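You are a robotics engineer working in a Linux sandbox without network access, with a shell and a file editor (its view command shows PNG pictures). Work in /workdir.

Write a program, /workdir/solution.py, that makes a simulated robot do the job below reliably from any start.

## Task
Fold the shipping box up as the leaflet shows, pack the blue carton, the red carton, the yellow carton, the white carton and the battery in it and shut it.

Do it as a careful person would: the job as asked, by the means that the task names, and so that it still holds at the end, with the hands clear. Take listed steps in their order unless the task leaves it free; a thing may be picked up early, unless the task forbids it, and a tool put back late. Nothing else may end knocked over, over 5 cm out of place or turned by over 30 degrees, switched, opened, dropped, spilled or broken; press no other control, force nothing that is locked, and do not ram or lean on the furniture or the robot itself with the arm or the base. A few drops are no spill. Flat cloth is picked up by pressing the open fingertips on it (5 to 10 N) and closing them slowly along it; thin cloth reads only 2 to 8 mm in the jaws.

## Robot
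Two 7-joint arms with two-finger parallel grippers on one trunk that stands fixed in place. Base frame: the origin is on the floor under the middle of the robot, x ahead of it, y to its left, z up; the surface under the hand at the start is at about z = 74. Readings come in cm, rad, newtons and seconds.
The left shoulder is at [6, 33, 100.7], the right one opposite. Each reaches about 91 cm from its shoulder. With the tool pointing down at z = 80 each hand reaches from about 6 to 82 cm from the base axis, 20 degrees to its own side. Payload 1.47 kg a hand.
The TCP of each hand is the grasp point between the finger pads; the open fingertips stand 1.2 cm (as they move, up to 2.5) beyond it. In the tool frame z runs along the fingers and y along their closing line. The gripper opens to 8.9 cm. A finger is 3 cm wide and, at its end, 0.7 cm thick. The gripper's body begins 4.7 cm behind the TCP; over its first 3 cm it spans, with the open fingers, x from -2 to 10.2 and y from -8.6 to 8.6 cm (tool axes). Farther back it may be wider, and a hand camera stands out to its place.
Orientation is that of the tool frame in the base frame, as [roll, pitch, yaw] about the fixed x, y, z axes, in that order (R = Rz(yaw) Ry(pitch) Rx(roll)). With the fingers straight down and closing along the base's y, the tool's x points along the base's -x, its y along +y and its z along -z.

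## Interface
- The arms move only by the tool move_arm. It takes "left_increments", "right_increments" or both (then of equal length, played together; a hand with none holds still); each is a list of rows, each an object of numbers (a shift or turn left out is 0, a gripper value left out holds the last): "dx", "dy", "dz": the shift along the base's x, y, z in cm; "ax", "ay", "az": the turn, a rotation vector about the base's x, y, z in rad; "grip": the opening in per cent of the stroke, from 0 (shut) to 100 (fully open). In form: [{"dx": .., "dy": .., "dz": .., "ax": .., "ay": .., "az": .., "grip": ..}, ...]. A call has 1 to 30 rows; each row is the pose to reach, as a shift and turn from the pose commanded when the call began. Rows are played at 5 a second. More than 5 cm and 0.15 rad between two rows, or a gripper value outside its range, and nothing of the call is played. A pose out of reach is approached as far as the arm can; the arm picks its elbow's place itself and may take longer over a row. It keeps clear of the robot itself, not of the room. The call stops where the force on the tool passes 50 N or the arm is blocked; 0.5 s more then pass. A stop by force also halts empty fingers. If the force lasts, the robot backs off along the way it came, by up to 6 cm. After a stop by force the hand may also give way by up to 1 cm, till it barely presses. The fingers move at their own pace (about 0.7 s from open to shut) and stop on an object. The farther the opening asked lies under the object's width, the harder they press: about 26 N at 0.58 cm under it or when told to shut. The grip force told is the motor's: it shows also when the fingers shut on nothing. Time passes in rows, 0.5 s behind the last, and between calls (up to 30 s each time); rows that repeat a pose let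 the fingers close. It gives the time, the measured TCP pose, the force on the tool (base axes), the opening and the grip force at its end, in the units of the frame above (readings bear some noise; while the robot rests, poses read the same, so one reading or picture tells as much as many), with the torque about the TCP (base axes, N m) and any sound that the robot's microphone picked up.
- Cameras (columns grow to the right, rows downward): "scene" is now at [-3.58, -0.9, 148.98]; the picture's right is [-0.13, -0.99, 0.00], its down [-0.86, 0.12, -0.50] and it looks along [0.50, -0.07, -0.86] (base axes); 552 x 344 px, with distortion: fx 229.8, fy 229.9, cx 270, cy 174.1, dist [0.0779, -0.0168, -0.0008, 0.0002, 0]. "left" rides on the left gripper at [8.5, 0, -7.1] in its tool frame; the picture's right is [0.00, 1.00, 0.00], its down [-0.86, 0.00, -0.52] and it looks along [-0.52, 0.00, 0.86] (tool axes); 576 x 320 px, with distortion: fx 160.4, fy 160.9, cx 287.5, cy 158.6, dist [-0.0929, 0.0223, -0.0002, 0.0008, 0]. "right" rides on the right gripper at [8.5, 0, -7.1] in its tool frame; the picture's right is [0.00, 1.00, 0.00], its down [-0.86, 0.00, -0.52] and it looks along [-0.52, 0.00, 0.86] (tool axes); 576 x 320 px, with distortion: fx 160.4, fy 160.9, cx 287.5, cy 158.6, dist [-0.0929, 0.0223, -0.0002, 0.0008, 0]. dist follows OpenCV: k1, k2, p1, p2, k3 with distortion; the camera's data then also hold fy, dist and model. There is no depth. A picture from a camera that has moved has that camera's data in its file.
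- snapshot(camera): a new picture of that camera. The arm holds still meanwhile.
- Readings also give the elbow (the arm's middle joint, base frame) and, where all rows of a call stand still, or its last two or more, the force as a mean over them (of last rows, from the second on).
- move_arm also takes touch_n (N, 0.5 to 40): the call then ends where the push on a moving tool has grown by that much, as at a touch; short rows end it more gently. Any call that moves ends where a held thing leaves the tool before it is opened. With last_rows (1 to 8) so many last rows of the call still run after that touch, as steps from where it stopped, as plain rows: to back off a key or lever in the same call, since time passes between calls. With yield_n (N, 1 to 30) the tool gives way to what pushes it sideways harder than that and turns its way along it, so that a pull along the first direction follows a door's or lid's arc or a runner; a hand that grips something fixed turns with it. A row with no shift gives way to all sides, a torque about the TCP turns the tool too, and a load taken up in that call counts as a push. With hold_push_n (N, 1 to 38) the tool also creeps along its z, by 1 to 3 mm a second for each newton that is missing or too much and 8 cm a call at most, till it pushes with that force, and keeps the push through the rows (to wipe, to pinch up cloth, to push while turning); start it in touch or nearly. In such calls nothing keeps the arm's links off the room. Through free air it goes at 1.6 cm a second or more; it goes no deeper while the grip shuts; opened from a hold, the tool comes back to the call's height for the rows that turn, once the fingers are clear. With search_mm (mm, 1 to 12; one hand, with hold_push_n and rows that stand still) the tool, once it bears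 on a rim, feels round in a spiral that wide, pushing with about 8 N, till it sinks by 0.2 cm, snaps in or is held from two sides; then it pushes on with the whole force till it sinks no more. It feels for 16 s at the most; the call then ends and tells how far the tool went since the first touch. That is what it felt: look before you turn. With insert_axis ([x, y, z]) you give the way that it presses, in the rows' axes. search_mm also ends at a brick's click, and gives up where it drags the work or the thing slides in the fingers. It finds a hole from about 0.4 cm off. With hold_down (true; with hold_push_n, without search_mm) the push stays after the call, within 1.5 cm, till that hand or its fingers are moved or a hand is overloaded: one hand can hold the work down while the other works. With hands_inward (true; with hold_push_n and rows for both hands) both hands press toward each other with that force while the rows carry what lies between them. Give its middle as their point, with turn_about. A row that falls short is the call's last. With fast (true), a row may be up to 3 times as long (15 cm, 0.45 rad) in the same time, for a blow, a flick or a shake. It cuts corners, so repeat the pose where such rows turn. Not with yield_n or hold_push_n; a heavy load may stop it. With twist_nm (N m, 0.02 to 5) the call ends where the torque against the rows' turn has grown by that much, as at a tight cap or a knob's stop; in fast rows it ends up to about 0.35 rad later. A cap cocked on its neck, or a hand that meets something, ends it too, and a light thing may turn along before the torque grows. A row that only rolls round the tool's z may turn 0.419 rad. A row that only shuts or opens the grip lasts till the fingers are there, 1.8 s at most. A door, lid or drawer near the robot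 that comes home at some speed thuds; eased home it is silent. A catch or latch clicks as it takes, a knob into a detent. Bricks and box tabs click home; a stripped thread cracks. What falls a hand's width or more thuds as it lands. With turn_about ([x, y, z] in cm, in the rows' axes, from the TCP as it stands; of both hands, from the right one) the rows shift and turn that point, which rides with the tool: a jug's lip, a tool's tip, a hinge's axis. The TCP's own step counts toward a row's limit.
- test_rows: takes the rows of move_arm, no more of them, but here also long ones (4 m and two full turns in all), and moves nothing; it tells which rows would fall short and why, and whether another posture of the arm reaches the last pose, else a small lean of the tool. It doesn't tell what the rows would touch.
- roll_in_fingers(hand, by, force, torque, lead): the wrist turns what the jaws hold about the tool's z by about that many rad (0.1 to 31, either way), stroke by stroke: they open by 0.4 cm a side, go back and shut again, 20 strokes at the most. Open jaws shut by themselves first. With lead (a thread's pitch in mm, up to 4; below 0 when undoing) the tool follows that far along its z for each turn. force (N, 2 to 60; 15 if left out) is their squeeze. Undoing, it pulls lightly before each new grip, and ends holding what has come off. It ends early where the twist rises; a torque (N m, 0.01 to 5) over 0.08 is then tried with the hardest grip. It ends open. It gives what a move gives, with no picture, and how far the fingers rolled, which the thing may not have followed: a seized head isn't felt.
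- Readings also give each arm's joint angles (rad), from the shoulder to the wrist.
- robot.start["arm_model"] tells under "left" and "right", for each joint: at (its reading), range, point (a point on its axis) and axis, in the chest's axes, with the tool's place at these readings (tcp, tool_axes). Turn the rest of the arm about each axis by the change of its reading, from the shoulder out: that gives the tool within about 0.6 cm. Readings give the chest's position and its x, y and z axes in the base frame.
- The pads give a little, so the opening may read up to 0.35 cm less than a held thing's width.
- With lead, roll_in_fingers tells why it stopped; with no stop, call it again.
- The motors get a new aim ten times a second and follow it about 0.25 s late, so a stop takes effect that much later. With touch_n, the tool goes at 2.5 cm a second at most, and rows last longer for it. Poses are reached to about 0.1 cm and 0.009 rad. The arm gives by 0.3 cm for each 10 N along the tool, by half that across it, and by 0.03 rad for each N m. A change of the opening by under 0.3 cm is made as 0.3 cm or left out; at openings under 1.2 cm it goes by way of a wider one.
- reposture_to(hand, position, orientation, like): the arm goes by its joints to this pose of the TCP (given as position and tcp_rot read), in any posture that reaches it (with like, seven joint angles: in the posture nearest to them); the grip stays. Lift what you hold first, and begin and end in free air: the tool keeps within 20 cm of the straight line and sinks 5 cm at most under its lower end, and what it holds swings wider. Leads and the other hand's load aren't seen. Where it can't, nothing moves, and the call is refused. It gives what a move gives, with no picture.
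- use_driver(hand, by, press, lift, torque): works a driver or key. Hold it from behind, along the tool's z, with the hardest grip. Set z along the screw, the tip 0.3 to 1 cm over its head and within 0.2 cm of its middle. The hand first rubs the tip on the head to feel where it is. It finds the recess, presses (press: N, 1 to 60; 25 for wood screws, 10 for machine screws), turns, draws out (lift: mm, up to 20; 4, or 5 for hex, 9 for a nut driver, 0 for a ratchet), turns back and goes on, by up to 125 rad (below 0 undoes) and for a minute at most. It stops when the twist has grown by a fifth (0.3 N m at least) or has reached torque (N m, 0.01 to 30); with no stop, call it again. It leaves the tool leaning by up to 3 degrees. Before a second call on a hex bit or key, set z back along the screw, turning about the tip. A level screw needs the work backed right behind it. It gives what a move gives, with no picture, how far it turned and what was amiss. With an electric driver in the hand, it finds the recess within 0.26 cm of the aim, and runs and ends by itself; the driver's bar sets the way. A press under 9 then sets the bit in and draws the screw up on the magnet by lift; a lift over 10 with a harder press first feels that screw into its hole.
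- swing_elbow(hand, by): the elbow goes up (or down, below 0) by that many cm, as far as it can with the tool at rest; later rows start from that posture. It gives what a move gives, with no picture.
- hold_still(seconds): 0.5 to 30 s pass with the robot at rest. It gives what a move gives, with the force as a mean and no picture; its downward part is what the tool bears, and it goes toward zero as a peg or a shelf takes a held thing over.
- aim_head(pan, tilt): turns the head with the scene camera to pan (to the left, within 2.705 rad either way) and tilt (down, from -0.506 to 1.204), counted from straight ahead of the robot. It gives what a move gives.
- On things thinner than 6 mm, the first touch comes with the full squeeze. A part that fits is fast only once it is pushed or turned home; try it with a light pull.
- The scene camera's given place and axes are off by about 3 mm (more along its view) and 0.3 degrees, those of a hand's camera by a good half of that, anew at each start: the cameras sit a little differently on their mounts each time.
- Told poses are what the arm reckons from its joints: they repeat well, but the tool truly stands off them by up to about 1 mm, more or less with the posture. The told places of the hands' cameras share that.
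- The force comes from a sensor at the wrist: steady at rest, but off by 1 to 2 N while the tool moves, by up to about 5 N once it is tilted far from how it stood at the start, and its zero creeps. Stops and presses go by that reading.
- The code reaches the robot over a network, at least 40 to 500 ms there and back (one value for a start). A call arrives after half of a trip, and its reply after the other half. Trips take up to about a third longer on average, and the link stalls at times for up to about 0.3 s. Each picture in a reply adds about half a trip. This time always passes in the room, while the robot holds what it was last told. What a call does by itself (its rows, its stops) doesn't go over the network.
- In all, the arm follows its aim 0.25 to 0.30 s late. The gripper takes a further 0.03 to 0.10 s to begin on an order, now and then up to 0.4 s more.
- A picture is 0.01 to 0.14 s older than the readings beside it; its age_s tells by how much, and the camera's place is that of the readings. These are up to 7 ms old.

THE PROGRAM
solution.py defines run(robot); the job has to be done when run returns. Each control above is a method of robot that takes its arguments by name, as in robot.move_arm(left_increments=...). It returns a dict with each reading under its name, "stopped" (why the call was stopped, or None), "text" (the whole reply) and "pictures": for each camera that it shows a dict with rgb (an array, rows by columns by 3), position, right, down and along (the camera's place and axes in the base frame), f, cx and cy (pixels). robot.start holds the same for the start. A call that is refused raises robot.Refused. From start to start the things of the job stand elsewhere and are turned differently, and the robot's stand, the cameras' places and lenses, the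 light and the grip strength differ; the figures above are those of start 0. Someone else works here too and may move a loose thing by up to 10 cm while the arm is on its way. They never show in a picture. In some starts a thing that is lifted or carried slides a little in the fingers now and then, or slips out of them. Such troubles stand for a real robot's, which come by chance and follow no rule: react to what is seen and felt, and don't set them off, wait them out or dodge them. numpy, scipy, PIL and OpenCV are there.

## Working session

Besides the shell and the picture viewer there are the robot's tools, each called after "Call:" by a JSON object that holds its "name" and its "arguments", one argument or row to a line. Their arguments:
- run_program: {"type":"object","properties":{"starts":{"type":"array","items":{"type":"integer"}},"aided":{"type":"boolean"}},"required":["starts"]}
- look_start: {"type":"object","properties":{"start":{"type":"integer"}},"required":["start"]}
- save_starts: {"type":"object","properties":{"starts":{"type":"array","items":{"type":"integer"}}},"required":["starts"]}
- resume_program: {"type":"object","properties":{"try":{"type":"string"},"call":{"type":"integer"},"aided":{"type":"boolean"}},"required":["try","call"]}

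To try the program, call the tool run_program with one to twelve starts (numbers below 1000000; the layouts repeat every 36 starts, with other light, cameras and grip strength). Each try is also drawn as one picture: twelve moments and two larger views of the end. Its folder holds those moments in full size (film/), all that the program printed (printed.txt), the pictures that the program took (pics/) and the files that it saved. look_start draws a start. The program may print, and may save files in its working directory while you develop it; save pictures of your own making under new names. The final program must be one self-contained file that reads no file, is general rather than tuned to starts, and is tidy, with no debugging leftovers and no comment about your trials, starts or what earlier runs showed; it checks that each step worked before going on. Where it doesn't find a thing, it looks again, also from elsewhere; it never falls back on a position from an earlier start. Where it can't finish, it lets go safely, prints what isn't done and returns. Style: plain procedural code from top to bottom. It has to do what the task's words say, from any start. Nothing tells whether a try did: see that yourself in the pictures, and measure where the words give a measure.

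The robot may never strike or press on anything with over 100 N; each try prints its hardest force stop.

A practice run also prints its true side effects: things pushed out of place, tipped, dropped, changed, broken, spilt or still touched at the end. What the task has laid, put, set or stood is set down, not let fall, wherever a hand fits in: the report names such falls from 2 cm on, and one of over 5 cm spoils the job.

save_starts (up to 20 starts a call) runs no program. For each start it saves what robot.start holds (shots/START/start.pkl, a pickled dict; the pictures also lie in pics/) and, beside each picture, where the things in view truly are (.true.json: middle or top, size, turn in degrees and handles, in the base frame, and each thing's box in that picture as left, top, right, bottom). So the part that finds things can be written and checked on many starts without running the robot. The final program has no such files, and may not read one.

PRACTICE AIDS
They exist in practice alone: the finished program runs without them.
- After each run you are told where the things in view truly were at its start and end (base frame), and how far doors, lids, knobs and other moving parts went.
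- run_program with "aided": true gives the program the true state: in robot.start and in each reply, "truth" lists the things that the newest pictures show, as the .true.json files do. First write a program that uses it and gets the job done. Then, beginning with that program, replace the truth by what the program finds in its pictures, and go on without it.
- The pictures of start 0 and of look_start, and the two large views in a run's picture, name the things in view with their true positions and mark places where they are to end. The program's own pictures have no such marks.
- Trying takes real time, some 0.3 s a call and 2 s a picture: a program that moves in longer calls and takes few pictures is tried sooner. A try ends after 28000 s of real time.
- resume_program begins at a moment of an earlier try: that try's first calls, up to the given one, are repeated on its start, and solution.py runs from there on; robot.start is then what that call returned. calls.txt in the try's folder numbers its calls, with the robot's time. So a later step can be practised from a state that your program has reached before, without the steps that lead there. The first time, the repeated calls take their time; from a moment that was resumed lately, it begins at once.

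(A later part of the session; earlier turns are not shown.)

Call:
{"name": "run_program", "arguments": {
  "starts": [300,301,302,303,304,305,306,307,308,309,310,311],
  "aided": false
}}

```text
start 300: the program ran to its end; ended at 773 s after 327 calls; force stops 0; side effects: none; picture: runs/085_start300/film.png
truly, at the start (base frame, cm): shipping box middle [45.3, 8.2, 74.1], turned -93.0 degrees; carton middle [53.7, -19.4, 75.0], turned -103.0 degrees; shipping box inside top [45.5, 8.2, 74.3], turned -93.0 degrees; carton middle [42.8, 26.0, 75.0], turned 29.0 degrees; carton middle [72.3, -12.6, 74.9], turned 59.0 degrees; carton middle [68.6, 29.8, 75.0], turned 33.0 degrees; battery middle [41.5, 35.4, 74.8], turned -45.0 degrees; shipping box right side middle [44.7, -3.3, 74.1], turned to 0.0 degrees (shut 90.0, open 0.0); shipping box right back ear middle [54.2, -3.8, 74.2], turned to 0.0 degrees (shut 90.0, open 0.0); shipping box right front ear middle [35.0, -2.8, 74.1], turned to 0.0 degrees (shut 90.0, open 0.0); fret eraser middle [37.2, 53.5, 75.5], turned 0.0 degrees; shipping box right lid wing middle [63.6, -3.3, 74.1], turned to 0.0 degrees (shut 90.0, open 0.0); shipping box back wall middle [54.9, 7.7, 74.2], turned to -0.0 degrees (shut 90.0, open 0.0); lube bottle middle [44.2, 54.5, 77.0], turned -90.0 degrees; shipping box front wall middle [35.8, 8.8, 74.1], turned to 0.0 degrees (shut 90.0, open 0.0); shipping box wall top middle [33.0, 8.9, 74.1], turned to 0.0 degrees (shut 90.0, open 0.0)
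truly, at the end (base frame, cm): shipping box inside top [42.2, 3.2, 74.3], turned -91.0 degrees; shipping box left lid wing middle [42.4, 12.0, 76.9], turned to 87.8 degrees (shut 90.0, open 0.0); shipping box left side middle [42.2, 12.3, 76.6], turned to 90.2 degrees (shut 90.0, open 0.0); shipping box right lid wing middle [42.1, -5.6, 76.9], turned to 87.9 degrees (shut 90.0, open 0.0); shipping box right side middle [41.8, -5.9, 76.6], turned to 90.7 degrees (shut 90.0, open 0.0); polish bottle middle [44.2, 42.0, 78.4], turned -90.0 degrees; shipping box lid middle [42.5, 3.2, 78.7], turned to 91.4 degrees (shut 90.0, open 0.0); shipping box wall top middle [35.2, 3.3, 79.0], turned to 80.2 degrees (shut 90.0, open 0.0); shipping box inner wall middle [35.5, 3.3, 76.7], turned to 98.8 degrees (shut 90.0, open 0.0); shipping box front wall middle [34.8, 3.3, 76.6], turned to 89.5 degrees (shut 90.0, open 0.0); shipping box back wall middle [49.1, 3.1, 76.6], turned to 90.7 degrees (shut 90.0, open 0.0); pick tin middle [37.2, 45.5, 75.4], turned -90.0 degrees; oil bottle middle [44.2, 48.5, 77.8], turned -90.0 degrees; duster middle [59.8, 46.1, 76.0], its own corners [[53.4, 53.3, 76.8], [58.5, 45.3, 74.1], [56.9, 40.9, 75.9], [65.0, 54.0, 74.1]], 26% lying open; fret eraser middle [37.2, 53.5, 75.5], turned 0.0 degrees; lube bottle middle [44.2, 54.5, 77.0], turned -90.0 degrees
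truly, parts that move: shipping box right side turns from 90 (shut) to 0 (open) degrees: 0 at the start, 0 to 140.5 on the way, 90.7 at the end; shipping box right back ear turns from 90 (shut) to 0 (open) degrees: 0 at the start, -12.4 to 167.3 on the way, 96.8 at the end; shipping box right front ear turns from 90 (shut) to 0 (open) degrees: 0 at the start, -12.4 to 168.1 on the way, 89.6 at the end; shipping box right lid wing turns from 90 (shut) to 0 (open) degrees: 0 at the start, 0 to 103.4 on the way, 87.9 at the end; shipping box back wall turns from 90 (shut) to 0 (open) degrees: -0 at the start, -1.7 to 90.8 on the way, 90.7 at the end; shipping box front wall turns from 90 (shut) to 0 (open) degrees: 0 at the start, 0 to 91.2 on the way, 89.5 at the end; shipping box wall top turns from 90 (shut) to 0 (open) degrees: 0 at the start, 0 to 88.5 on the way, 80.2 at the end; shipping box left side turns from 90 (shut) to 0 (open) degrees: 0 at the start, 0 to 140.2 on the way, 90.2 at the end
Done: the box is folded, packed and shut.

start 301: the program ran to its end; ended at 669 s after 338 calls; force stops 0; side effects: none; picture: runs/085_start301/film.png
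truly, at the start (base frame, cm): shipping box middle [54.5, -14.2, 74.1], turned -75.0 degrees; carton middle [61.3, -40.9, 75.0], turned -42.0 degrees; shipping box inside top [54.7, -14.1, 74.3], turned -75.0 degrees; carton middle [77.7, 9.6, 75.0], turned -151.0 degrees; carton middle [67.1, -30.2, 74.9], turned -7.0 degrees; carton middle [50.5, 21.8, 75.0], turned -37.0 degrees; battery middle [65.1, 15.4, 74.8], turned 43.0 degrees; shipping box right front ear middle [48.1, -27.9, 74.1], turned to -0.0 degrees (shut 90.0, open 0.0); shipping box right side middle [57.5, -25.3, 74.1], turned to 0.0 degrees (shut 90.0, open 0.0); shipping box front wall middle [45.2, -16.7, 74.1], turned to -0.0 degrees (shut 90.0, open 0.0); shipping box wall top middle [42.6, -17.4, 74.1], turned to -0.0 degrees (shut 90.0, open 0.0); shipping box inner wall middle [40.0, -18.1, 74.1], turned to 0.0 degrees (shut 90.0, open 0.0); shipping box right back ear middle [66.7, -22.9, 74.1], turned to 0.0 degrees (shut 90.0, open 0.0); lube bottle middle [44.2, 39.5, 77.0], turned -90.0 degrees; fret eraser middle [37.2, 38.5, 75.5], turned 0.0 degrees; shipping box back wall middle [63.8, -11.7, 74.1], turned to -0.0 degrees (shut 90.0, open 0.0)
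truly, at the end (base frame, cm): shipping box inside top [43.8, -6.0, 74.3], turned -91.0 degrees; polish bottle middle [44.2, 27.0, 78.4], turned -90.0 degrees; shipping box left lid wing middle [44.0, 2.7, 77.0], turned to 87.8 degrees (shut 90.0, open 0.0); shipping box right lid wing middle [43.7, -14.8, 77.0], turned to 87.7 degrees (shut 90.0, open 0.0); shipping box left side middle [43.8, 3.1, 76.6], turned to 89.7 degrees (shut 90.0, open 0.0); shipping box right side middle [43.5, -15.2, 76.6], turned to 89.6 degrees (shut 90.0, open 0.0); oil bottle middle [44.2, 33.5, 77.8], turned -90.0 degrees; pick tin middle [37.2, 30.5, 75.4], turned -90.0 degrees; shipping box lid middle [44.1, -6.0, 78.8], turned to 90.8 degrees (shut 90.0, open 0.0); shipping box wall top middle [36.8, -5.9, 79.0], turned to 77.1 degrees (shut 90.0, open 0.0); shipping box lid flap middle [37.5, -5.9, 76.7], turned to 89.5 degrees (shut 90.0, open 0.0); shipping box inner wall middle [37.2, -5.9, 76.7], turned to 101.8 degrees (shut 90.0, open 0.0); shipping box back wall middle [50.8, -6.1, 76.6], turned to 90.6 degrees (shut 90.0, open 0.0); shipping box front wall middle [36.5, -5.9, 76.6], turned to 89.6 degrees (shut 90.0, open 0.0); duster middle [59.8, 31.1, 76.0], its own corners [[53.4, 38.3, 76.8], [58.5, 30.3, 74.1], [56.8, 25.9, 75.9], [65.0, 39.0, 74.1]], 26% lying open; lube bottle middle [44.2, 39.5, 77.0], turned -90.0 degrees
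truly, parts that move: shipping box right front ear turns from 90 (shut) to 0 (open) degrees: -0 at the start, -10.9 to 166 on the way, 89.6 at the end; shipping box right side turns from 90 (shut) to 0 (open) degrees: 0 at the start, 0 to 139.8 on the way, 89.6 at the end; shipping box front wall turns from 90 (shut) to 0 (open) degrees: -0 at the start, -0 to 91.1 on the way, 89.6 at the end; shipping box wall top turns from 90 (shut) to 0 (open) degrees: -0 at the start, -0 to 84.4 on the way, 77.1 at the end; shipping box inner wall turns from 90 (shut) to 0 (open) degrees: 0 at the start, 0 to 123.8 on the way, 101.8 at the end; shipping box right back ear turns from 90 (shut) to 0 (open) degrees: 0 at the start, -10.9 to 166.4 on the way, 96.3 at the end; shipping box back wall turns from 90 (shut) to 0 (open) degrees: -0 at the start, -1.7 to 90.7 on the way, 90.6 at the end; shipping box left back ear turns from 90 (shut) to 0 (open) degrees: 0 at the start, -11 to 165.6 on the way, 95.2 at the end
Done: the box is folded, packed and shut.

start 302: the program ran to its end; ended at 691 s after 345 calls; force stops 0; side effects: none; picture: runs/085_start302/film.png
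truly, at the start (base frame, cm): shipping box middle [51.9, -2.6, 74.1], turned -108.0 degrees; carton middle [50.1, -25.0, 75.0], turned 50.0 degrees; shipping box inside top [52.0, -2.7, 74.3], turned -108.0 degrees; carton middle [47.4, 19.9, 75.0], turned 7.0 degrees; carton middle [36.3, -24.5, 74.9], turned -53.0 degrees; carton middle [42.1, 27.8, 75.0], turned 113.0 degrees; battery middle [65.6, 14.6, 74.8], turned -152.0 degrees; shipping box right back ear middle [57.4, -16.5, 74.1], turned to 0.0 degrees (shut 90.0, open 0.0); shipping box right lid wing middle [66.7, -18.4, 74.1], turned to 0.0 degrees (shut 90.0, open 0.0); shipping box right side middle [48.3, -13.6, 74.1], turned to 0.0 degrees (shut 90.0, open 0.0); polish bottle middle [44.2, 37.0, 78.4], turned -90.0 degrees; shipping box left front ear middle [46.1, 11.4, 74.1], turned to -0.0 degrees (shut 90.0, open 0.0); shipping box back wall middle [61.0, -5.5, 74.1], turned to -0.0 degrees (shut 90.0, open 0.0); oil bottle middle [44.2, 43.5, 77.8], turned -90.0 degrees; shipping box lid middle [69.6, -8.3, 74.1], turned to -0.0 degrees (shut 90.0, open 0.0); pick tin middle [37.2, 40.5, 75.4], turned -90.0 degrees
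truly, at the end (base frame, cm): shipping box inside top [42.2, 0.3, 74.3], turned -91.0 degrees; shipping box left lid wing middle [42.3, 9.1, 77.0], turned to 87.7 degrees (shut 90.0, open 0.0); shipping box left side middle [42.1, 9.5, 76.6], turned to 89.4 degrees (shut 90.0, open 0.0); shipping box right lid wing middle [42.1, -8.4, 77.0], turned to 87.9 degrees (shut 90.0, open 0.0); shipping box right side middle [41.9, -8.8, 76.6], turned to 90.2 degrees (shut 90.0, open 0.0); polish bottle middle [44.2, 37.0, 78.4], turned -90.0 degrees; shipping box lid middle [42.5, 0.3, 78.8], turned to 90.7 degrees (shut 90.0, open 0.0); shipping box wall top middle [35.2, 0.4, 79.0], turned to 74.6 degrees (shut 90.0, open 0.0); pick tin middle [37.2, 40.5, 75.4], turned -90.0 degrees; shipping box lid flap middle [35.9, 0.4, 76.7], turned to 89.7 degrees (shut 90.0, open 0.0); shipping box inner wall middle [35.5, 0.4, 76.8], turned to 104.2 degrees (shut 90.0, open 0.0); oil bottle middle [44.2, 43.5, 77.8], turned -90.0 degrees; shipping box back wall middle [49.2, 0.3, 76.6], turned to 90.7 degrees (shut 90.0, open 0.0); shipping box front wall middle [34.8, 0.4, 76.6], turned to 89.6 degrees (shut 90.0, open 0.0); duster middle [59.8, 41.1, 76.0], its own corners [[53.4, 48.3, 76.8], [58.5, 40.3, 74.1], [56.8, 35.9, 75.9], [65.0, 49.0, 74.1]], 26% lying open; lube bottle middle [44.2, 49.5, 77.0], turned -90.0 degrees
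truly, parts that move: shipping box right back ear turns from 90 (shut) to 0 (open) degrees: 0 at the start, -10.9 to 166.9 on the way, 96.3 at the end; shipping box right lid wing turns from 90 (shut) to 0 (open) degrees: 0 at the start, 0 to 103.5 on the way, 87.9 at the end; shipping box right side turns from 90 (shut) to 0 (open) degrees: 0 at the start, 0 to 139.7 on the way, 90.2 at the end; shipping box left front ear turns from 90 (shut) to 0 (open) degrees: -0 at the start, -11.4 to 166.1 on the way, 89.6 at the end; shipping box back wall turns from 90 (shut) to 0 (open) degrees: -0 at the start, -1.7 to 90.7 on the way, 90.7 at the end; shipping box lid turns from 90 (shut) to 0 (open) degrees: -0 at the start, -2.6 to 90.7 on the way, 90.7 at the end; shipping box left side turns from 90 (shut) to 0 (open) degrees: 0 at the start, 0 to 140 on the way, 89.4 at the end; shipping box left back ear turns from 90 (shut) to 0 (open) degrees: 0 at the start, -11.3 to 165.8 on the way, 95.1 at the end
Done: the box is folded, packed and shut.

start 303: the program ran to its end; ended at 730 s after 351 calls; force stops 0; side effects: none; picture: runs/085_start303/film.png
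truly, at the start (base frame, cm): shipping box middle [53.5, 8.7, 74.1], turned -69.0 degrees; carton middle [47.6, -13.6, 75.0], turned -73.0 degrees; shipping box inside top [53.7, 8.7, 74.3], turned -69.0 degrees; carton middle [76.1, 36.8, 75.0], turned 44.0 degrees; carton middle [64.4, -12.4, 74.9], turned 7.0 degrees; carton middle [62.8, 33.5, 75.0], turned -139.0 degrees; battery middle [51.5, 39.0, 74.8], turned -52.0 degrees; polish bottle middle [49.2, 47.0, 78.4], turned -90.0 degrees; shipping box left side middle [49.3, 19.4, 74.1], turned to 0.0 degrees (shut 90.0, open 0.0); shipping box left front ear middle [40.2, 15.9, 74.1], turned to -0.0 degrees (shut 90.0, open 0.0); shipping box left back ear middle [58.1, 22.9, 74.1], turned to 0.0 degrees (shut 90.0, open 0.0); pick tin middle [42.2, 50.5, 75.4], turned -90.0 degrees; oil bottle middle [49.2, 53.5, 77.8], turned -90.0 degrees; shipping box inner wall middle [39.5, 3.2, 74.1], turned to 0.0 degrees (shut 90.0, open 0.0); shipping box wall top middle [42.0, 4.2, 74.1], turned to -0.0 degrees (shut 90.0, open 0.0); shipping box right front ear middle [48.7, -5.6, 74.1], turned to -0.0 degrees (shut 90.0, open 0.0)
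truly, at the end (base frame, cm): shipping box inside top [45.0, 0.1, 74.3], turned -91.0 degrees; shipping box right lid wing middle [44.9, -8.7, 77.0], turned to 87.9 degrees (shut 90.0, open 0.0); shipping box left lid wing middle [45.1, 8.8, 77.0], turned to 87.9 degrees (shut 90.0, open 0.0); shipping box right side middle [44.7, -9.1, 76.6], turned to 90.3 degrees (shut 90.0, open 0.0); shipping box left side middle [45.0, 9.2, 76.6], turned to 90.4 degrees (shut 90.0, open 0.0); shipping box lid middle [45.3, 0.1, 78.8], turned to 90.6 degrees (shut 90.0, open 0.0); shipping box wall top middle [38.0, 0.1, 79.0], turned to 77.9 degrees (shut 90.0, open 0.0); shipping box back wall middle [52.0, 0.0, 76.6], turned to 90.7 degrees (shut 90.0, open 0.0); shipping box inner wall middle [38.4, 0.1, 76.7], turned to 101.1 degrees (shut 90.0, open 0.0); shipping box front wall middle [37.7, 0.2, 76.6], turned to 89.5 degrees (shut 90.0, open 0.0); polish bottle middle [49.2, 47.0, 78.4], turned -90.0 degrees; pick tin middle [42.2, 50.5, 75.4], turned -90.0 degrees; oil bottle middle [49.2, 53.5, 77.8], turned -90.0 degrees; duster middle [64.8, 51.1, 76.0], its own corners [[58.3, 58.3, 76.8], [63.5, 50.3, 74.1], [61.8, 46.0, 75.9], [70.0, 59.0, 74.1]], 26% lying open; fret eraser middle [42.2, 58.5, 75.5], turned 0.0 degrees; lube bottle middle [49.2, 59.5, 77.0], turned -90.0 degrees
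truly, parts that move: shipping box left side turns from 90 (shut) to 0 (open) degrees: 0 at the start, 0 to 141.3 on the way, 90.4 at the end; shipping box left front ear turns from 90 (shut) to 0 (open) degrees: -0 at the start, -14.1 to 166.7 on the way, 89.6 at the end; shipping box left back ear turns from 90 (shut) to 0 (open) degrees: 0 at the start, -14 to 165.9 on the way, 95.2 at the end; shipping box inner wall turns from 90 (shut) to 0 (open) degrees: 0 at the start, 0 to 128.4 on the way, 101.1 at the end; shipping box wall top turns from 90 (shut) to 0 (open) degrees: -0 at the start, -0 to 88.3 on the way, 77.9 at the end; shipping box right front ear turns from 90 (shut) to 0 (open) degrees: -0 at the start, -9.5 to 166.4 on the way, 89.6 at the end; shipping box left lid wing turns from 90 (shut) to 0 (open) degrees: 0 at the start, 0 to 103.4 on the way, 87.9 at the end; shipping box back wall turns from 90 (shut) to 0 (open) degrees: -0 at the start, -1.6 to 90.7 on the way, 90.7 at the end
Done: the box is folded, packed and shut.

start 304: the program ran to its end; ended at 656 s after 349 calls; force stops 0; side effects: none; picture: runs/085_start304/film.png
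truly, at the start (base frame, cm): shipping box middle [61.1, -19.6, 74.1], turned -98.0 degrees; carton middle [47.2, -36.5, 75.0], turned -163.0 degrees; shipping box inside top [61.3, -19.6, 74.3], turned -98.0 degrees; carton middle [58.4, 5.7, 75.0], turned -1.0 degrees; carton middle [64.0, -38.1, 74.9], turned -13.0 degrees; carton middle [62.8, 16.4, 75.0], turned -34.0 degrees; battery middle [72.4, 9.0, 74.8], turned -35.0 degrees; shipping box right front ear middle [49.8, -29.7, 74.1], turned to -0.0 degrees (shut 90.0, open 0.0); shipping box inner wall middle [46.2, -17.5, 74.1], turned to 0.0 degrees (shut 90.0, open 0.0); polish bottle middle [49.2, 27.0, 78.4], turned -90.0 degrees; shipping box wall top middle [48.9, -17.9, 74.1], turned to -0.0 degrees (shut 90.0, open 0.0); shipping box left front ear middle [53.1, -6.8, 74.1], turned to -0.0 degrees (shut 90.0, open 0.0); shipping box front wall middle [51.6, -18.3, 74.1], turned to -0.0 degrees (shut 90.0, open 0.0); pick tin middle [42.2, 30.5, 75.4], turned -90.0 degrees; shipping box right side middle [59.5, -31.1, 74.1], turned to 0.0 degrees (shut 90.0, open 0.0); oil bottle middle [49.2, 33.5, 77.8], turned -90.0 degrees
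truly, at the end (base frame, cm): shipping box inside top [47.1, -8.1, 74.3], turned -91.0 degrees; shipping box left lid wing middle [47.2, 0.6, 77.0], turned to 87.8 degrees (shut 90.0, open 0.0); shipping box right lid wing middle [47.0, -16.9, 77.0], turned to 87.9 degrees (shut 90.0, open 0.0); shipping box left side middle [47.0, 1.0, 76.6], turned to 90.0 degrees (shut 90.0, open 0.0); shipping box right side middle [46.8, -17.3, 76.6], turned to 90.6 degrees (shut 90.0, open 0.0); polish bottle middle [49.2, 27.0, 78.4], turned -90.0 degrees; shipping box lid middle [47.3, -8.1, 78.8], turned to 90.7 degrees (shut 90.0, open 0.0); pick tin middle [42.2, 30.5, 75.4], turned -90.0 degrees; oil bottle middle [49.2, 33.5, 77.8], turned -90.0 degrees; shipping box wall top middle [40.0, -8.0, 79.0], turned to 78.4 degrees (shut 90.0, open 0.0); shipping box inner wall middle [40.4, -8.0, 76.7], turned to 100.6 degrees (shut 90.0, open 0.0); shipping box back wall middle [54.0, -8.2, 76.6], turned to 90.7 degrees (shut 90.0, open 0.0); shipping box front wall middle [39.7, -8.0, 76.6], turned to 89.5 degrees (shut 90.0, open 0.0); duster middle [64.8, 31.1, 76.0], its own corners [[58.4, 38.3, 76.8], [63.5, 30.3, 74.1], [61.8, 26.0, 75.9], [70.0, 39.0, 74.1]], 26% lying open; lube bottle middle [49.2, 39.5, 77.0], turned -90.0 degrees; fret eraser middle [42.2, 38.5, 75.5], turned 0.0 degrees
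truly, parts that move: shipping box right front ear turns from 90 (shut) to 0 (open) degrees: -0 at the start, -10.8 to 166.6 on the way, 89.6 at the end; shipping box inner wall turns from 90 (shut) to 0 (open) degrees: 0 at the start, 0 to 124.5 on the way, 100.6 at the end; shipping box wall top turns from 90 (shut) to 0 (open) degrees: -0 at the start, -0 to 87.2 on the way, 78.4 at the end; shipping box left front ear turns from 90 (shut) to 0 (open) degrees: -0 at the start, -10 to 168.1 on the way, 89.6 at the end; shipping box front wall turns from 90 (shut) to 0 (open) degrees: -0 at the start, -0 to 91.2 on the way, 89.5 at the end; shipping box right side turns from 90 (shut) to 0 (open) degrees: 0 at the start, 0 to 139.7 on the way, 90.6 at the end; shipping box left side turns from 90 (shut) to 0 (open) degrees: 0 at the start, 0 to 139.3 on the way, 90 at the end; shipping box left back ear turns from 90 (shut) to 0 (open) degrees: 0 at the start, -10 to 165.9 on the way, 95 at the end
Done: the box is folded, packed and shut.

start 305: the program ran to its end; ended at 687 s after 375 calls; force stops 0; side effects: none; picture: runs/085_start305/film.png
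truly, at the start (base frame, cm): shipping box middle [51.4, 5.6, 74.1], turned -102.0 degrees; carton middle [51.7, -19.1, 75.0], turned -41.0 degrees; shipping box inside top [51.6, 5.6, 74.3], turned -102.0 degrees; carton middle [53.2, 24.5, 75.0], turned -7.0 degrees; carton middle [63.2, -23.2, 74.9], turned -81.0 degrees; carton middle [50.0, 31.6, 75.0], turned -21.0 degrees; battery middle [66.9, 23.5, 74.8], turned -144.0 degrees; shipping box right side middle [48.9, -5.7, 74.1], turned to 0.0 degrees (shut 90.0, open 0.0); shipping box right front ear middle [39.4, -3.6, 74.1], turned to -0.0 degrees (shut 90.0, open 0.0); shipping box right back ear middle [58.2, -7.7, 74.1], turned to 0.0 degrees (shut 90.0, open 0.0); polish bottle middle [44.2, 37.0, 78.4], turned -90.0 degrees; shipping box front wall middle [42.0, 7.7, 74.1], turned to -0.0 degrees (shut 90.0, open 0.0); shipping box wall top middle [39.4, 8.2, 74.1], turned to -0.0 degrees (shut 90.0, open 0.0); shipping box right lid wing middle [67.6, -8.7, 74.1], turned to 0.0 degrees (shut 90.0, open 0.0); shipping box inner wall middle [36.7, 8.8, 74.1], turned to 0.0 degrees (shut 90.0, open 0.0); shipping box left front ear middle [44.4, 19.0, 74.1], turned to -0.0 degrees (shut 90.0, open 0.0)
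truly, at the end (base frame, cm): shipping box inside top [41.9, -0.1, 74.3], turned -91.0 degrees; shipping box left lid wing middle [42.1, 8.7, 76.9], turned to 87.8 degrees (shut 90.0, open 0.0); shipping box left side middle [41.9, 9.1, 76.6], turned to 89.7 degrees (shut 90.0, open 0.0); shipping box right lid wing middle [41.8, -8.8, 76.9], turned to 87.8 degrees (shut 90.0, open 0.0); shipping box right side middle [41.6, -9.2, 76.6], turned to 90.0 degrees (shut 90.0, open 0.0); polish bottle middle [44.2, 37.0, 78.4], turned -90.0 degrees; shipping box lid middle [42.2, -0.1, 78.7], turned to 91.5 degrees (shut 90.0, open 0.0); shipping box wall top middle [34.9, 0.1, 79.0], turned to 76.5 degrees (shut 90.0, open 0.0); pick tin middle [37.2, 40.5, 75.4], turned -90.0 degrees; shipping box inner wall middle [35.3, 0.0, 76.7], turned to 102.4 degrees (shut 90.0, open 0.0); shipping box back wall middle [48.9, -0.2, 76.6], turned to 90.7 degrees (shut 90.0, open 0.0); shipping box front wall middle [34.5, 0.1, 76.6], turned to 89.6 degrees (shut 90.0, open 0.0); oil bottle middle [44.2, 43.5, 77.8], turned -90.0 degrees; duster middle [59.8, 41.1, 76.0], its own corners [[53.4, 48.3, 76.8], [58.5, 40.3, 74.1], [56.8, 35.9, 75.9], [65.0, 49.0, 74.1]], 26% lying open; fret eraser middle [37.2, 48.5, 75.5], turned 0.0 degrees; lube bottle middle [44.2, 49.5, 77.0], turned -90.0 degrees
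truly, parts that move: shipping box right side turns from 90 (shut) to 0 (open) degrees: 0 at the start, 0 to 140.9 on the way, 90 at the end; shipping box right front ear turns from 90 (shut) to 0 (open) degrees: -0 at the start, -13.4 to 166.4 on the way, 89.6 at the end; shipping box right back ear turns from 90 (shut) to 0 (open) degrees: 0 at the start, -13.4 to 165.9 on the way, 94.7 at the end; shipping box front wall turns from 90 (shut) to 0 (open) degrees: -0 at the start, -0 to 91.2 on the way, 89.6 at the end; shipping box wall top turns from 90 (shut) to 0 (open) degrees: -0 at the start, -0 to 87.9 on the way, 76.5 at the end; shipping box right lid wing turns from 90 (shut) to 0 (open) degrees: 0 at the start, 0 to 103.2 on the way, 87.8 at the end; shipping box inner wall turns from 90 (shut) to 0 (open) degrees: 0 at the start, 0 to 123.8 on the way, 102.4 at the end; shipping box left front ear turns from 90 (shut) to 0 (open) degrees: -0 at the start, -10.4 to 166.2 on the way, 89.6 at the end
packing the items: the battery is not between the fingers
Done: the box is folded, packed and shut.

start 306: the program ran to its end; ended at 612 s after 329 calls; force stops 0; side effects: none; picture: runs/085_start306/film.png
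truly, at the start (base frame, cm): shipping box middle [56.8, -3.6, 74.1], turned -118.0 degrees; carton middle [56.9, -37.4, 75.0], turned -72.0 degrees; shipping box inside top [56.9, -3.7, 74.3], turned -118.0 degrees; carton middle [47.9, 17.9, 75.0], turned -71.0 degrees; carton middle [49.2, -26.6, 74.9], turned 176.0 degrees; carton middle [67.2, 14.4, 75.0], turned 68.0 degrees; battery middle [73.4, 20.6, 74.8], turned 114.0 degrees; shipping box right front ear middle [42.7, -9.2, 74.1], turned to -0.0 degrees (shut 90.0, open 0.0); shipping box right side middle [51.3, -13.8, 74.1], turned to 0.0 degrees (shut 90.0, open 0.0); shipping box right back ear middle [59.7, -18.3, 74.1], turned to 0.0 degrees (shut 90.0, open 0.0); polish bottle middle [54.2, 32.0, 78.4], turned -90.0 degrees; shipping box front wall middle [48.3, 0.9, 74.1], turned to -0.0 degrees (shut 90.0, open 0.0); shipping box left front ear middle [53.6, 11.2, 74.1], turned to -0.0 degrees (shut 90.0, open 0.0); shipping box wall top middle [45.9, 2.2, 74.1], turned to -0.0 degrees (shut 90.0, open 0.0); shipping box inner wall middle [43.5, 3.5, 74.1], turned to -0.0 degrees (shut 90.0, open 0.0); pick tin middle [47.2, 35.5, 75.4], turned -90.0 degrees
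truly, at the end (base frame, cm): shipping box inside top [51.9, -6.8, 74.3], turned -90.0 degrees; shipping box left lid wing middle [51.9, 2.0, 76.9], turned to 87.8 degrees (shut 90.0, open 0.0); shipping box right lid wing middle [52.0, -15.6, 76.9], turned to 87.8 degrees (shut 90.0, open 0.0); shipping box left side middle [51.7, 2.3, 76.6], turned to 89.7 degrees (shut 90.0, open 0.0); shipping box right side middle [51.8, -16.0, 76.6], turned to 89.9 degrees (shut 90.0, open 0.0); polish bottle middle [54.2, 32.0, 78.4], turned -90.0 degrees; shipping box lid middle [52.2, -6.8, 78.7], turned to 91.2 degrees (shut 90.0, open 0.0); shipping box wall top middle [44.9, -6.9, 79.0], turned to 78.1 degrees (shut 90.0, open 0.0); shipping box inner wall middle [45.3, -6.9, 76.7], turned to 100.9 degrees (shut 90.0, open 0.0); shipping box back wall middle [58.9, -6.8, 76.6], turned to 90.7 degrees (shut 90.0, open 0.0); shipping box front wall middle [44.6, -6.9, 76.6], turned to 89.5 degrees (shut 90.0, open 0.0); pick tin middle [47.2, 35.5, 75.4], turned -90.0 degrees; oil bottle middle [54.2, 38.5, 77.8], turned -90.0 degrees; duster middle [69.8, 36.1, 76.0], its own corners [[63.4, 43.3, 76.8], [68.5, 35.3, 74.1], [66.8, 31.0, 75.9], [75.0, 44.0, 74.1]], 26% lying open; fret eraser middle [47.2, 43.5, 75.5], turned 0.0 degrees; lube bottle middle [54.2, 44.5, 77.0], turned -90.0 degrees
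truly, parts that move: shipping box right front ear turns from 90 (shut) to 0 (open) degrees: -0 at the start, -11.8 to 167.9 on the way, 89.6 at the end; shipping box right side turns from 90 (shut) to 0 (open) degrees: 0 at the start, 0 to 140.2 on the way, 89.9 at the end; shipping box right back ear turns from 90 (shut) to 0 (open) degrees: 0 at the start, -11.8 to 165.3 on the way, 94.8 at the end; shipping box front wall turns from 90 (shut) to 0 (open) degrees: -0 at the start, -0 to 91.1 on the way, 89.5 at the end; shipping box left front ear turns from 90 (shut) to 0 (open) degrees: -0 at the start, -9.9 to 166.1 on the way, 89.6 at the end; shipping box wall top turns from 90 (shut) to 0 (open) degrees: -0 at the start, -0 to 85.9 on the way, 78.1 at the end; shipping box inner wall turns from 90 (shut) to 0 (open) degrees: -0 at the start, -0 to 127.2 on the way, 100.9 at the end; shipping box left side turns from 90 (shut) to 0 (open) degrees: 0 at the start, 0 to 139.3 on the way, 89.7 at the end
Done: the box is folded, packed and shut.

start 307: the program ran to its end; ended at 657 s after 364 calls; force stops 0; side effects: none; picture: runs/085_start307/film.png
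truly, at the start (base frame, cm): shipping box middle [57.0, 8.1, 74.1], turned -99.0 degrees; carton middle [50.6, -12.3, 75.0], turned 2.0 degrees; shipping box inside top [57.1, 8.0, 74.3], turned -99.0 degrees; carton middle [41.5, 36.3, 75.0], turned -180.0 degrees; carton middle [65.5, -11.0, 74.9], turned 41.0 degrees; carton middle [77.0, 34.0, 75.0], turned -13.0 degrees; battery middle [69.5, 27.4, 74.8], turned -178.0 degrees; shipping box right front ear middle [45.5, -1.8, 74.1], turned to -0.0 degrees (shut 90.0, open 0.0); shipping box right side middle [55.1, -3.4, 74.1], turned to 0.0 degrees (shut 90.0, open 0.0); fret eraser middle [42.2, 58.5, 75.5], turned 0.0 degrees; shipping box front wall middle [47.5, 9.6, 74.1], turned to -0.0 degrees (shut 90.0, open 0.0); shipping box wall top middle [44.8, 10.0, 74.1], turned to -0.0 degrees (shut 90.0, open 0.0); shipping box inner wall middle [42.2, 10.5, 74.1], turned to 0.0 degrees (shut 90.0, open 0.0); shipping box right back ear middle [64.5, -4.9, 74.1], turned to 0.0 degrees (shut 90.0, open 0.0); lube bottle middle [49.2, 59.5, 77.0], turned -90.0 degrees; pick tin middle [42.2, 50.5, 75.4], turned -90.0 degrees
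truly, at the end (base frame, cm): shipping box inside top [46.2, 0.5, 74.3], turned -91.0 degrees; shipping box left lid wing middle [46.3, 9.3, 77.0], turned to 87.8 degrees (shut 90.0, open 0.0); shipping box right lid wing middle [46.0, -8.2, 77.0], turned to 87.8 degrees (shut 90.0, open 0.0); shipping box left side middle [46.1, 9.7, 76.6], turned to 89.8 degrees (shut 90.0, open 0.0); shipping box right side middle [45.8, -8.6, 76.6], turned to 89.8 degrees (shut 90.0, open 0.0); shipping box lid middle [46.4, 0.5, 78.8], turned to 90.8 degrees (shut 90.0, open 0.0); shipping box wall top middle [39.1, 0.7, 79.0], turned to 78.4 degrees (shut 90.0, open 0.0); shipping box inner wall middle [39.5, 0.6, 76.7], turned to 100.6 degrees (shut 90.0, open 0.0); shipping box back wall middle [53.1, 0.4, 76.6], turned to 90.6 degrees (shut 90.0, open 0.0); shipping box front wall middle [38.8, 0.7, 76.6], turned to 89.5 degrees (shut 90.0, open 0.0); polish bottle middle [49.2, 47.0, 78.4], turned -90.0 degrees; pick tin middle [42.2, 50.5, 75.4], turned -90.0 degrees; oil bottle middle [49.2, 53.5, 77.8], turned -90.0 degrees; duster middle [64.8, 51.1, 76.0], its own corners [[58.3, 58.3, 76.8], [63.5, 50.3, 74.1], [61.8, 46.0, 75.9], [70.0, 59.0, 74.1]], 26% lying open; fret eraser middle [42.2, 58.5, 75.5], turned 0.0 degrees; lube bottle middle [49.2, 59.5, 77.0], turned -90.0 degrees
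truly, parts that move: shipping box right front ear turns from 90 (shut) to 0 (open) degrees: -0 at the start, -11.9 to 168.2 on the way, 89.6 at the end; shipping box right side turns from 90 (shut) to 0 (open) degrees: 0 at the start, 0 to 140.2 on the way, 89.8 at the end; shipping box front wall turns from 90 (shut) to 0 (open) degrees: -0 at the start, -0 to 91.3 on the way, 89.5 at the end; shipping box wall top turns from 90 (shut) to 0 (open) degrees: -0 at the start, -0 to 87.4 on the way, 78.4 at the end; shipping box inner wall turns from 90 (shut) to 0 (open) degrees: 0 at the start, 0 to 124.6 on the way, 100.6 at the end; shipping box right back ear turns from 90 (shut) to 0 (open) degrees: 0 at the start, -11.9 to 166.6 on the way, 94.8 at the end; shipping box left side turns from 90 (shut) to 0 (open) degrees: 0 at the start, 0 to 139.5 on the way, 89.8 at the end; shipping box left front ear turns from 90 (shut) to 0 (open) degrees: -0 at the start, -10.3 to 166.6 on the way, 89.6 at the end
packing the items: the red carton is not between the fingers
Done: the box is folded, packed and shut.

start 308: the program ran to its end; ended at 755 s after 343 calls; force stops 0; side effects: none; picture: runs/085_start308/film.png
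truly, at the start (base frame, cm): shipping box middle [44.7, -11.8, 74.1], turned -100.0 degrees; carton middle [36.8, -34.3, 75.0], turned 115.0 degrees; shipping box inside top [44.9, -11.8, 74.3], turned -100.0 degrees; carton middle [41.0, 12.4, 75.0], turned -43.0 degrees; carton middle [48.3, -34.7, 74.9], turned 68.0 degrees; carton middle [60.7, 17.4, 75.0], turned -102.0 degrees; battery middle [63.8, 1.6, 74.8], turned -13.0 degrees; polish bottle middle [39.2, 27.0, 78.4], turned -90.0 degrees; shipping box left side middle [46.8, -0.4, 74.1], turned to 0.0 degrees (shut 90.0, open 0.0); shipping box left front ear middle [37.2, 1.4, 74.1], turned to -0.0 degrees (shut 90.0, open 0.0); oil bottle middle [39.2, 33.5, 77.8], turned -90.0 degrees; shipping box right side middle [42.6, -23.1, 74.1], turned to 0.0 degrees (shut 90.0, open 0.0); shipping box left back ear middle [56.2, -2.1, 74.1], turned to 0.0 degrees (shut 90.0, open 0.0); duster middle [54.8, 31.1, 76.0], its own corners [[48.4, 38.3, 76.8], [53.5, 30.3, 74.1], [51.8, 25.9, 75.9], [60.0, 39.0, 74.1]], 26% lying open; shipping box right front ear middle [33.1, -21.4, 74.1], turned to -0.0 degrees (shut 90.0, open 0.0); pick tin middle [32.2, 30.5, 75.4], turned -90.0 degrees
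truly, at the end (base frame, cm): shipping box inside top [42.8, -1.6, 74.3], turned -91.0 degrees; polish bottle middle [39.2, 27.0, 78.4], turned -90.0 degrees; shipping box left lid wing middle [43.0, 7.2, 76.9], turned to 87.8 degrees (shut 90.0, open 0.0); shipping box right lid wing middle [42.6, -10.3, 76.9], turned to 87.8 degrees (shut 90.0, open 0.0); shipping box left side middle [42.8, 7.6, 76.6], turned to 89.8 degrees (shut 90.0, open 0.0); shipping box right side middle [42.4, -10.7, 76.6], turned to 90.0 degrees (shut 90.0, open 0.0); oil bottle middle [39.2, 33.5, 77.8], turned -90.0 degrees; pick tin middle [32.2, 30.5, 75.4], turned -90.0 degrees; duster middle [54.8, 31.1, 76.0], its own corners [[48.4, 38.3, 76.8], [53.5, 30.3, 74.1], [51.8, 25.9, 75.9], [60.0, 39.0, 74.1]], 26% lying open; shipping box lid middle [43.1, -1.6, 78.7], turned to 91.3 degrees (shut 90.0, open 0.0); shipping box wall top middle [35.8, -1.4, 79.0], turned to 77.9 degrees (shut 90.0, open 0.0); lube bottle middle [39.2, 39.5, 77.0], turned -90.0 degrees; shipping box inner wall middle [36.1, -1.4, 76.7], turned to 101.1 degrees (shut 90.0, open 0.0); shipping box back wall middle [49.7, -1.7, 76.6], turned to 90.6 degrees (shut 90.0, open 0.0); shipping box front wall middle [35.4, -1.4, 76.6], turned to 89.5 degrees (shut 90.0, open 0.0); fret eraser middle [32.2, 38.5, 75.5], turned 0.0 degrees
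truly, parts that move: shipping box left side turns from 90 (shut) to 0 (open) degrees: 0 at the start, 0 to 139.6 on the way, 89.8 at the end; shipping box left front ear turns from 90 (shut) to 0 (open) degrees: -0 at the start, -10.7 to 165.8 on the way, 89.6 at the end; shipping box right side turns from 90 (shut) to 0 (open) degrees: 0 at the start, 0 to 140.8 on the way, 90 at the end; shipping box left back ear turns from 90 (shut) to 0 (open) degrees: 0 at the start, -10.6 to 167.4 on the way, 97.3 at the end; shipping box right front ear turns from 90 (shut) to 0 (open) degrees: -0 at the start, -13.1 to 168.7 on the way, 89.6 at the end; shipping box front wall turns from 90 (shut) to 0 (open) degrees: -0 at the start, -0 to 91.2 on the way, 89.5 at the end; shipping box wall top turns from 90 (shut) to 0 (open) degrees: -0 at the start, -0 to 87.3 on the way, 77.9 at the end; shipping box inner wall turns from 90 (shut) to 0 (open) degrees: 0 at the start, 0 to 124.2 on the way, 101.1 at the end
Done: the box is folded, packed and shut.

start 309: the program ran to its end; ended at 674 s after 329 calls; force stops 0; side effects: none; picture: runs/085_start309/film.png
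truly, at the start (base frame, cm): shipping box middle [47.3, 8.5, 74.1], turned -110.0 degrees; carton middle [37.6, -19.1, 75.0], turned 166.0 degrees; shipping box inside top [47.4, 8.4, 74.3], turned -110.0 degrees; carton middle [32.5, 26.2, 75.0], turned -170.0 degrees; carton middle [50.0, -18.5, 74.9], turned 101.0 degrees; carton middle [49.3, 31.7, 75.0], turned -89.0 degrees; battery middle [68.3, 30.5, 74.8], turned -177.0 degrees; shipping box right side middle [43.3, -2.4, 74.1], turned to 0.0 degrees (shut 90.0, open 0.0); shipping box right back ear middle [52.2, -5.6, 74.1], turned to 0.0 degrees (shut 90.0, open 0.0); polish bottle middle [39.2, 47.0, 78.4], turned -90.0 degrees; shipping box right front ear middle [34.1, 1.0, 74.1], turned to -0.0 degrees (shut 90.0, open 0.0); oil bottle middle [39.2, 53.5, 77.8], turned -90.0 degrees; shipping box right lid wing middle [61.4, -7.9, 74.1], turned to 0.0 degrees (shut 90.0, open 0.0); duster middle [54.8, 51.1, 76.0], its own corners [[48.4, 58.3, 76.8], [53.5, 50.3, 74.1], [51.9, 45.9, 75.9], [60.0, 59.0, 74.1]], 26% lying open; shipping box back wall middle [56.3, 5.2, 74.1], turned to -0.0 degrees (shut 90.0, open 0.0); shipping box left front ear middle [42.1, 22.7, 74.1], turned to -0.0 degrees (shut 90.0, open 0.0)
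truly, at the end (base frame, cm): shipping box inside top [42.5, 1.5, 74.3], turned -90.0 degrees; shipping box left lid wing middle [42.6, 10.2, 77.0], turned to 87.8 degrees (shut 90.0, open 0.0); shipping box right lid wing middle [42.5, -7.3, 77.0], turned to 87.8 degrees (shut 90.0, open 0.0); shipping box left side middle [42.4, 10.6, 76.6], turned to 89.9 degrees (shut 90.0, open 0.0); shipping box right side middle [42.3, -7.7, 76.6], turned to 90.1 degrees (shut 90.0, open 0.0); shipping box lid middle [42.8, 1.5, 78.8], turned to 90.9 degrees (shut 90.0, open 0.0); shipping box wall top middle [35.5, 1.5, 79.0], turned to 79.9 degrees (shut 90.0, open 0.0); shipping box inner wall middle [35.9, 1.5, 76.7], turned to 99.1 degrees (shut 90.0, open 0.0); shipping box back wall middle [49.5, 1.4, 76.6], turned to 90.5 degrees (shut 90.0, open 0.0); shipping box front wall middle [35.2, 1.5, 76.6], turned to 89.5 degrees (shut 90.0, open 0.0); polish bottle middle [39.2, 47.0, 78.4], turned -90.0 degrees; pick tin middle [32.2, 50.5, 75.4], turned -90.0 degrees; oil bottle middle [39.2, 53.5, 77.8], turned -90.0 degrees; duster middle [54.8, 51.1, 76.0], its own corners [[48.4, 58.3, 76.8], [53.5, 50.3, 74.1], [51.9, 45.9, 75.9], [60.0, 59.0, 74.1]], 26% lying open; lube bottle middle [39.2, 59.5, 77.0], turned -90.0 degrees; fret eraser middle [32.2, 58.5, 75.5], turned 0.0 degrees
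truly, parts that move: shipping box right side turns from 90 (shut) to 0 (open) degrees: 0 at the start, 0 to 140.1 on the way, 90.1 at the end; shipping box right back ear turns from 90 (shut) to 0 (open) degrees: 0 at the start, -11.6 to 167.2 on the way, 95.9 at the end; shipping box right front ear turns from 90 (shut) to 0 (open) degrees: -0 at the start, -11.6 to 167.8 on the way, 89.6 at the end; shipping box right lid wing turns from 90 (shut) to 0 (open) degrees: 0 at the start, 0 to 103.6 on the way, 87.8 at the end; shipping box back wall turns from 90 (shut) to 0 (open) degrees: -0 at the start, -1.5 to 90.7 on the way, 90.5 at the end; shipping box left front ear turns from 90 (shut) to 0 (open) degrees: -0 at the start, -10.8 to 167.8 on the way, 89.6 at the end; shipping box left side turns from 90 (shut) to 0 (open) degrees: 0 at the start, 0 to 139.7 on the way, 89.9 at the end; shipping box left back ear turns from 90 (shut) to 0 (open) degrees: 0 at the start, -10.8 to 165.7 on the way, 95.6 at the end
Done: the box is folded, packed and shut.

start 310: the program ran to its end; ended at 673 s after 337 calls; force stops 0; side effects: none; picture: runs/085_start310/film.png
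truly, at the start (base frame, cm): shipping box middle [46.5, -0.1, 74.1], turned -71.0 degrees; carton middle [55.3, -19.4, 75.0], turned 8.0 degrees; shipping box inside top [46.6, 0.0, 74.3], turned -71.0 degrees; carton middle [31.3, 28.4, 75.0], turned -127.0 degrees; carton middle [42.0, -27.2, 74.9], turned 83.0 degrees; carton middle [49.3, 29.4, 75.0], turned -133.0 degrees; battery middle [63.7, 24.0, 74.8], turned -59.0 degrees; shipping box right side middle [50.1, -11.1, 74.1], turned to 0.0 degrees (shut 90.0, open 0.0); duster middle [54.8, 41.1, 76.0], its own corners [[48.4, 48.3, 76.8], [53.5, 40.3, 74.1], [51.8, 35.9, 75.9], [60.0, 49.0, 74.1]], 26% lying open; shipping box right back ear middle [59.2, -8.0, 74.1], turned to 0.0 degrees (shut 90.0, open 0.0); shipping box right front ear middle [40.9, -14.1, 74.1], turned to -0.0 degrees (shut 90.0, open 0.0); polish bottle middle [39.2, 37.0, 78.4], turned -90.0 degrees; shipping box back wall middle [55.5, 3.0, 74.1], turned to -0.0 degrees (shut 90.0, open 0.0); shipping box front wall middle [37.4, -3.1, 74.1], turned to -0.0 degrees (shut 90.0, open 0.0); shipping box wall top middle [34.8, -4.0, 74.1], turned to -0.0 degrees (shut 90.0, open 0.0); oil bottle middle [39.2, 43.5, 77.8], turned -90.0 degrees
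truly, at the end (base frame, cm): shipping box inside top [42.3, 1.4, 74.3], turned -90.0 degrees; shipping box right lid wing middle [42.2, -7.4, 76.9], turned to 87.7 degrees (shut 90.0, open 0.0); shipping box left lid wing middle [42.3, 10.2, 76.9], turned to 87.9 degrees (shut 90.0, open 0.0); shipping box right side middle [42.0, -7.8, 76.6], turned to 89.5 degrees (shut 90.0, open 0.0); shipping box left side middle [42.2, 10.5, 76.6], turned to 90.3 degrees (shut 90.0, open 0.0); polish bottle middle [39.2, 37.0, 78.4], turned -90.0 degrees; shipping box lid middle [42.5, 1.4, 78.8], turned to 91.0 degrees (shut 90.0, open 0.0); shipping box wall top middle [35.2, 1.4, 79.0], turned to 78.0 degrees (shut 90.0, open 0.0); oil bottle middle [39.2, 43.5, 77.8], turned -90.0 degrees; pick tin middle [32.2, 40.5, 75.4], turned -90.0 degrees; shipping box inner wall middle [35.6, 1.4, 76.7], turned to 101.0 degrees (shut 90.0, open 0.0); shipping box lid flap middle [35.9, 1.4, 76.6], turned to 89.3 degrees (shut 90.0, open 0.0); shipping box back wall middle [49.2, 1.4, 76.6], turned to 90.7 degrees (shut 90.0, open 0.0); shipping box front wall middle [34.9, 1.4, 76.6], turned to 89.5 degrees (shut 90.0, open 0.0); duster middle [54.8, 41.1, 76.0], its own corners [[48.4, 48.3, 76.8], [53.5, 40.3, 74.1], [51.8, 35.9, 75.9], [60.0, 49.0, 74.1]], 26% lying open; lube bottle middle [39.2, 49.5, 77.0], turned -90.0 degrees
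truly, parts that move: shipping box right side turns from 90 (shut) to 0 (open) degrees: 0 at the start, 0 to 139.9 on the way, 89.5 at the end; shipping box right back ear turns from 90 (shut) to 0 (open) degrees: 0 at the start, -11.1 to 166.6 on the way, 95.4 at the end; shipping box right front ear turns from 90 (shut) to 0 (open) degrees: -0 at the start, -11.1 to 166.4 on the way, 89.6 at the end; shipping box back wall turns from 90 (shut) to 0 (open) degrees: -0 at the start, -1.9 to 90.7 on the way, 90.7 at the end; shipping box front wall turns from 90 (shut) to 0 (open) degrees: -0 at the start, -0 to 91.2 on the way, 89.5 at the end; shipping box wall top turns from 90 (shut) to 0 (open) degrees: -0 at the start, -0 to 85.2 on the way, 78 at the end; shipping box left back ear turns from 90 (shut) to 0 (open) degrees: 0 at the start, -12.1 to 165.8 on the way, 94.9 at the end; shipping box left side turns from 90 (shut) to 0 (open) degrees: 0 at the start, 0 to 140.3 on the way, 90.3 at the end
Done: the box is folded, packed and shut.

start 311: the program ran to its end; ended at 664 s after 344 calls; force stops 0; side effects: none; picture: runs/085_start311/film.png
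truly, at the start (base frame, cm): shipping box middle [48.6, -3.5, 74.1], turned -89.0 degrees; carton middle [41.4, -21.6, 75.0], turned 178.0 degrees; shipping box inside top [48.8, -3.5, 74.3], turned -89.0 degrees; carton middle [38.3, 22.4, 75.0], turned -157.0 degrees; carton middle [68.9, -26.0, 74.9], turned -55.0 degrees; carton middle [52.0, 23.8, 75.0], turned -123.0 degrees; battery middle [51.4, 16.5, 74.8], turned -136.0 degrees; shipping box right side middle [48.8, -15.1, 74.1], turned to 0.0 degrees (shut 90.0, open 0.0); shipping box right front ear middle [39.0, -15.2, 74.1], turned to -0.0 degrees (shut 90.0, open 0.0); shipping box front wall middle [39.1, -3.6, 74.1], turned to -0.0 degrees (shut 90.0, open 0.0); shipping box wall top middle [36.3, -3.6, 74.1], turned to -0.0 degrees (shut 90.0, open 0.0); shipping box left front ear middle [38.8, 8.0, 74.1], turned to -0.0 degrees (shut 90.0, open 0.0); shipping box right back ear middle [58.3, -14.9, 74.1], turned to 0.0 degrees (shut 90.0, open 0.0); shipping box inner wall middle [33.6, -3.7, 74.1], turned to 0.0 degrees (shut 90.0, open 0.0); shipping box back wall middle [58.2, -3.4, 74.1], turned to -0.0 degrees (shut 90.0, open 0.0); shipping box left side middle [48.5, 8.1, 74.1], turned to 0.0 degrees (shut 90.0, open 0.0)
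truly, at the end (base frame, cm): shipping box inside top [42.0, 0.6, 74.3], turned -90.0 degrees; shipping box left lid wing middle [42.0, 9.3, 77.0], turned to 87.8 degrees (shut 90.0, open 0.0); shipping box right lid wing middle [42.0, -8.2, 77.0], turned to 87.8 degrees (shut 90.0, open 0.0); shipping box left side middle [41.8, 9.7, 76.6], turned to 89.9 degrees (shut 90.0, open 0.0); shipping box right side middle [41.8, -8.6, 76.6], turned to 89.9 degrees (shut 90.0, open 0.0); polish bottle middle [39.2, 37.0, 78.4], turned -90.0 degrees; shipping box lid middle [42.2, 0.6, 78.8], turned to 90.7 degrees (shut 90.0, open 0.0); shipping box wall top middle [34.9, 0.6, 79.0], turned to 77.6 degrees (shut 90.0, open 0.0); oil bottle middle [39.2, 43.5, 77.8], turned -90.0 degrees; shipping box lid flap middle [35.6, 0.6, 76.7], turned to 89.7 degrees (shut 90.0, open 0.0); shipping box inner wall middle [35.3, 0.6, 76.7], turned to 101.4 degrees (shut 90.0, open 0.0); shipping box back wall middle [48.9, 0.6, 76.6], turned to 90.7 degrees (shut 90.0, open 0.0); shipping box front wall middle [34.6, 0.6, 76.6], turned to 89.6 degrees (shut 90.0, open 0.0); pick tin middle [32.2, 40.5, 75.4], turned -90.0 degrees; duster middle [54.8, 41.1, 76.0], its own corners [[48.4, 48.3, 76.8], [53.5, 40.3, 74.1], [51.8, 35.9, 75.9], [60.0, 49.0, 74.1]], 26% lying open; lube bottle middle [39.2, 49.5, 77.0], turned -90.0 degrees
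truly, parts that move: shipping box right side turns from 90 (shut) to 0 (open) degrees: 0 at the start, 0 to 140 on the way, 89.9 at the end; shipping box right front ear turns from 90 (shut) to 0 (open) degrees: -0 at the start, -11.4 to 166.3 on the way, 89.6 at the end; shipping box front wall turns from 90 (shut) to 0 (open) degrees: -0 at the start, -0 to 91.1 on the way, 89.6 at the end; shipping box wall top turns from 90 (shut) to 0 (open) degrees: -0 at the start, -0 to 87.3 on the way, 77.6 at the end; shipping box left front ear turns from 90 (shut) to 0 (open) degrees: -0 at the start, -14 to 166.2 on the way, 89.6 at the end; shipping box right back ear turns from 90 (shut) to 0 (open) degrees: 0 at the start, -11.3 to 166 on the way, 95.2 at the end; shipping box inner wall turns from 90 (shut) to 0 (open) degrees: 0 at the start, 0 to 128.7 on the way, 101.4 at the end; shipping box back wall turns from 90 (shut) to 0 (open) degrees: -0 at the start, -1.6 to 90.7 on the way, 90.7 at the end
Done: the box is folded, packed and shut.
```

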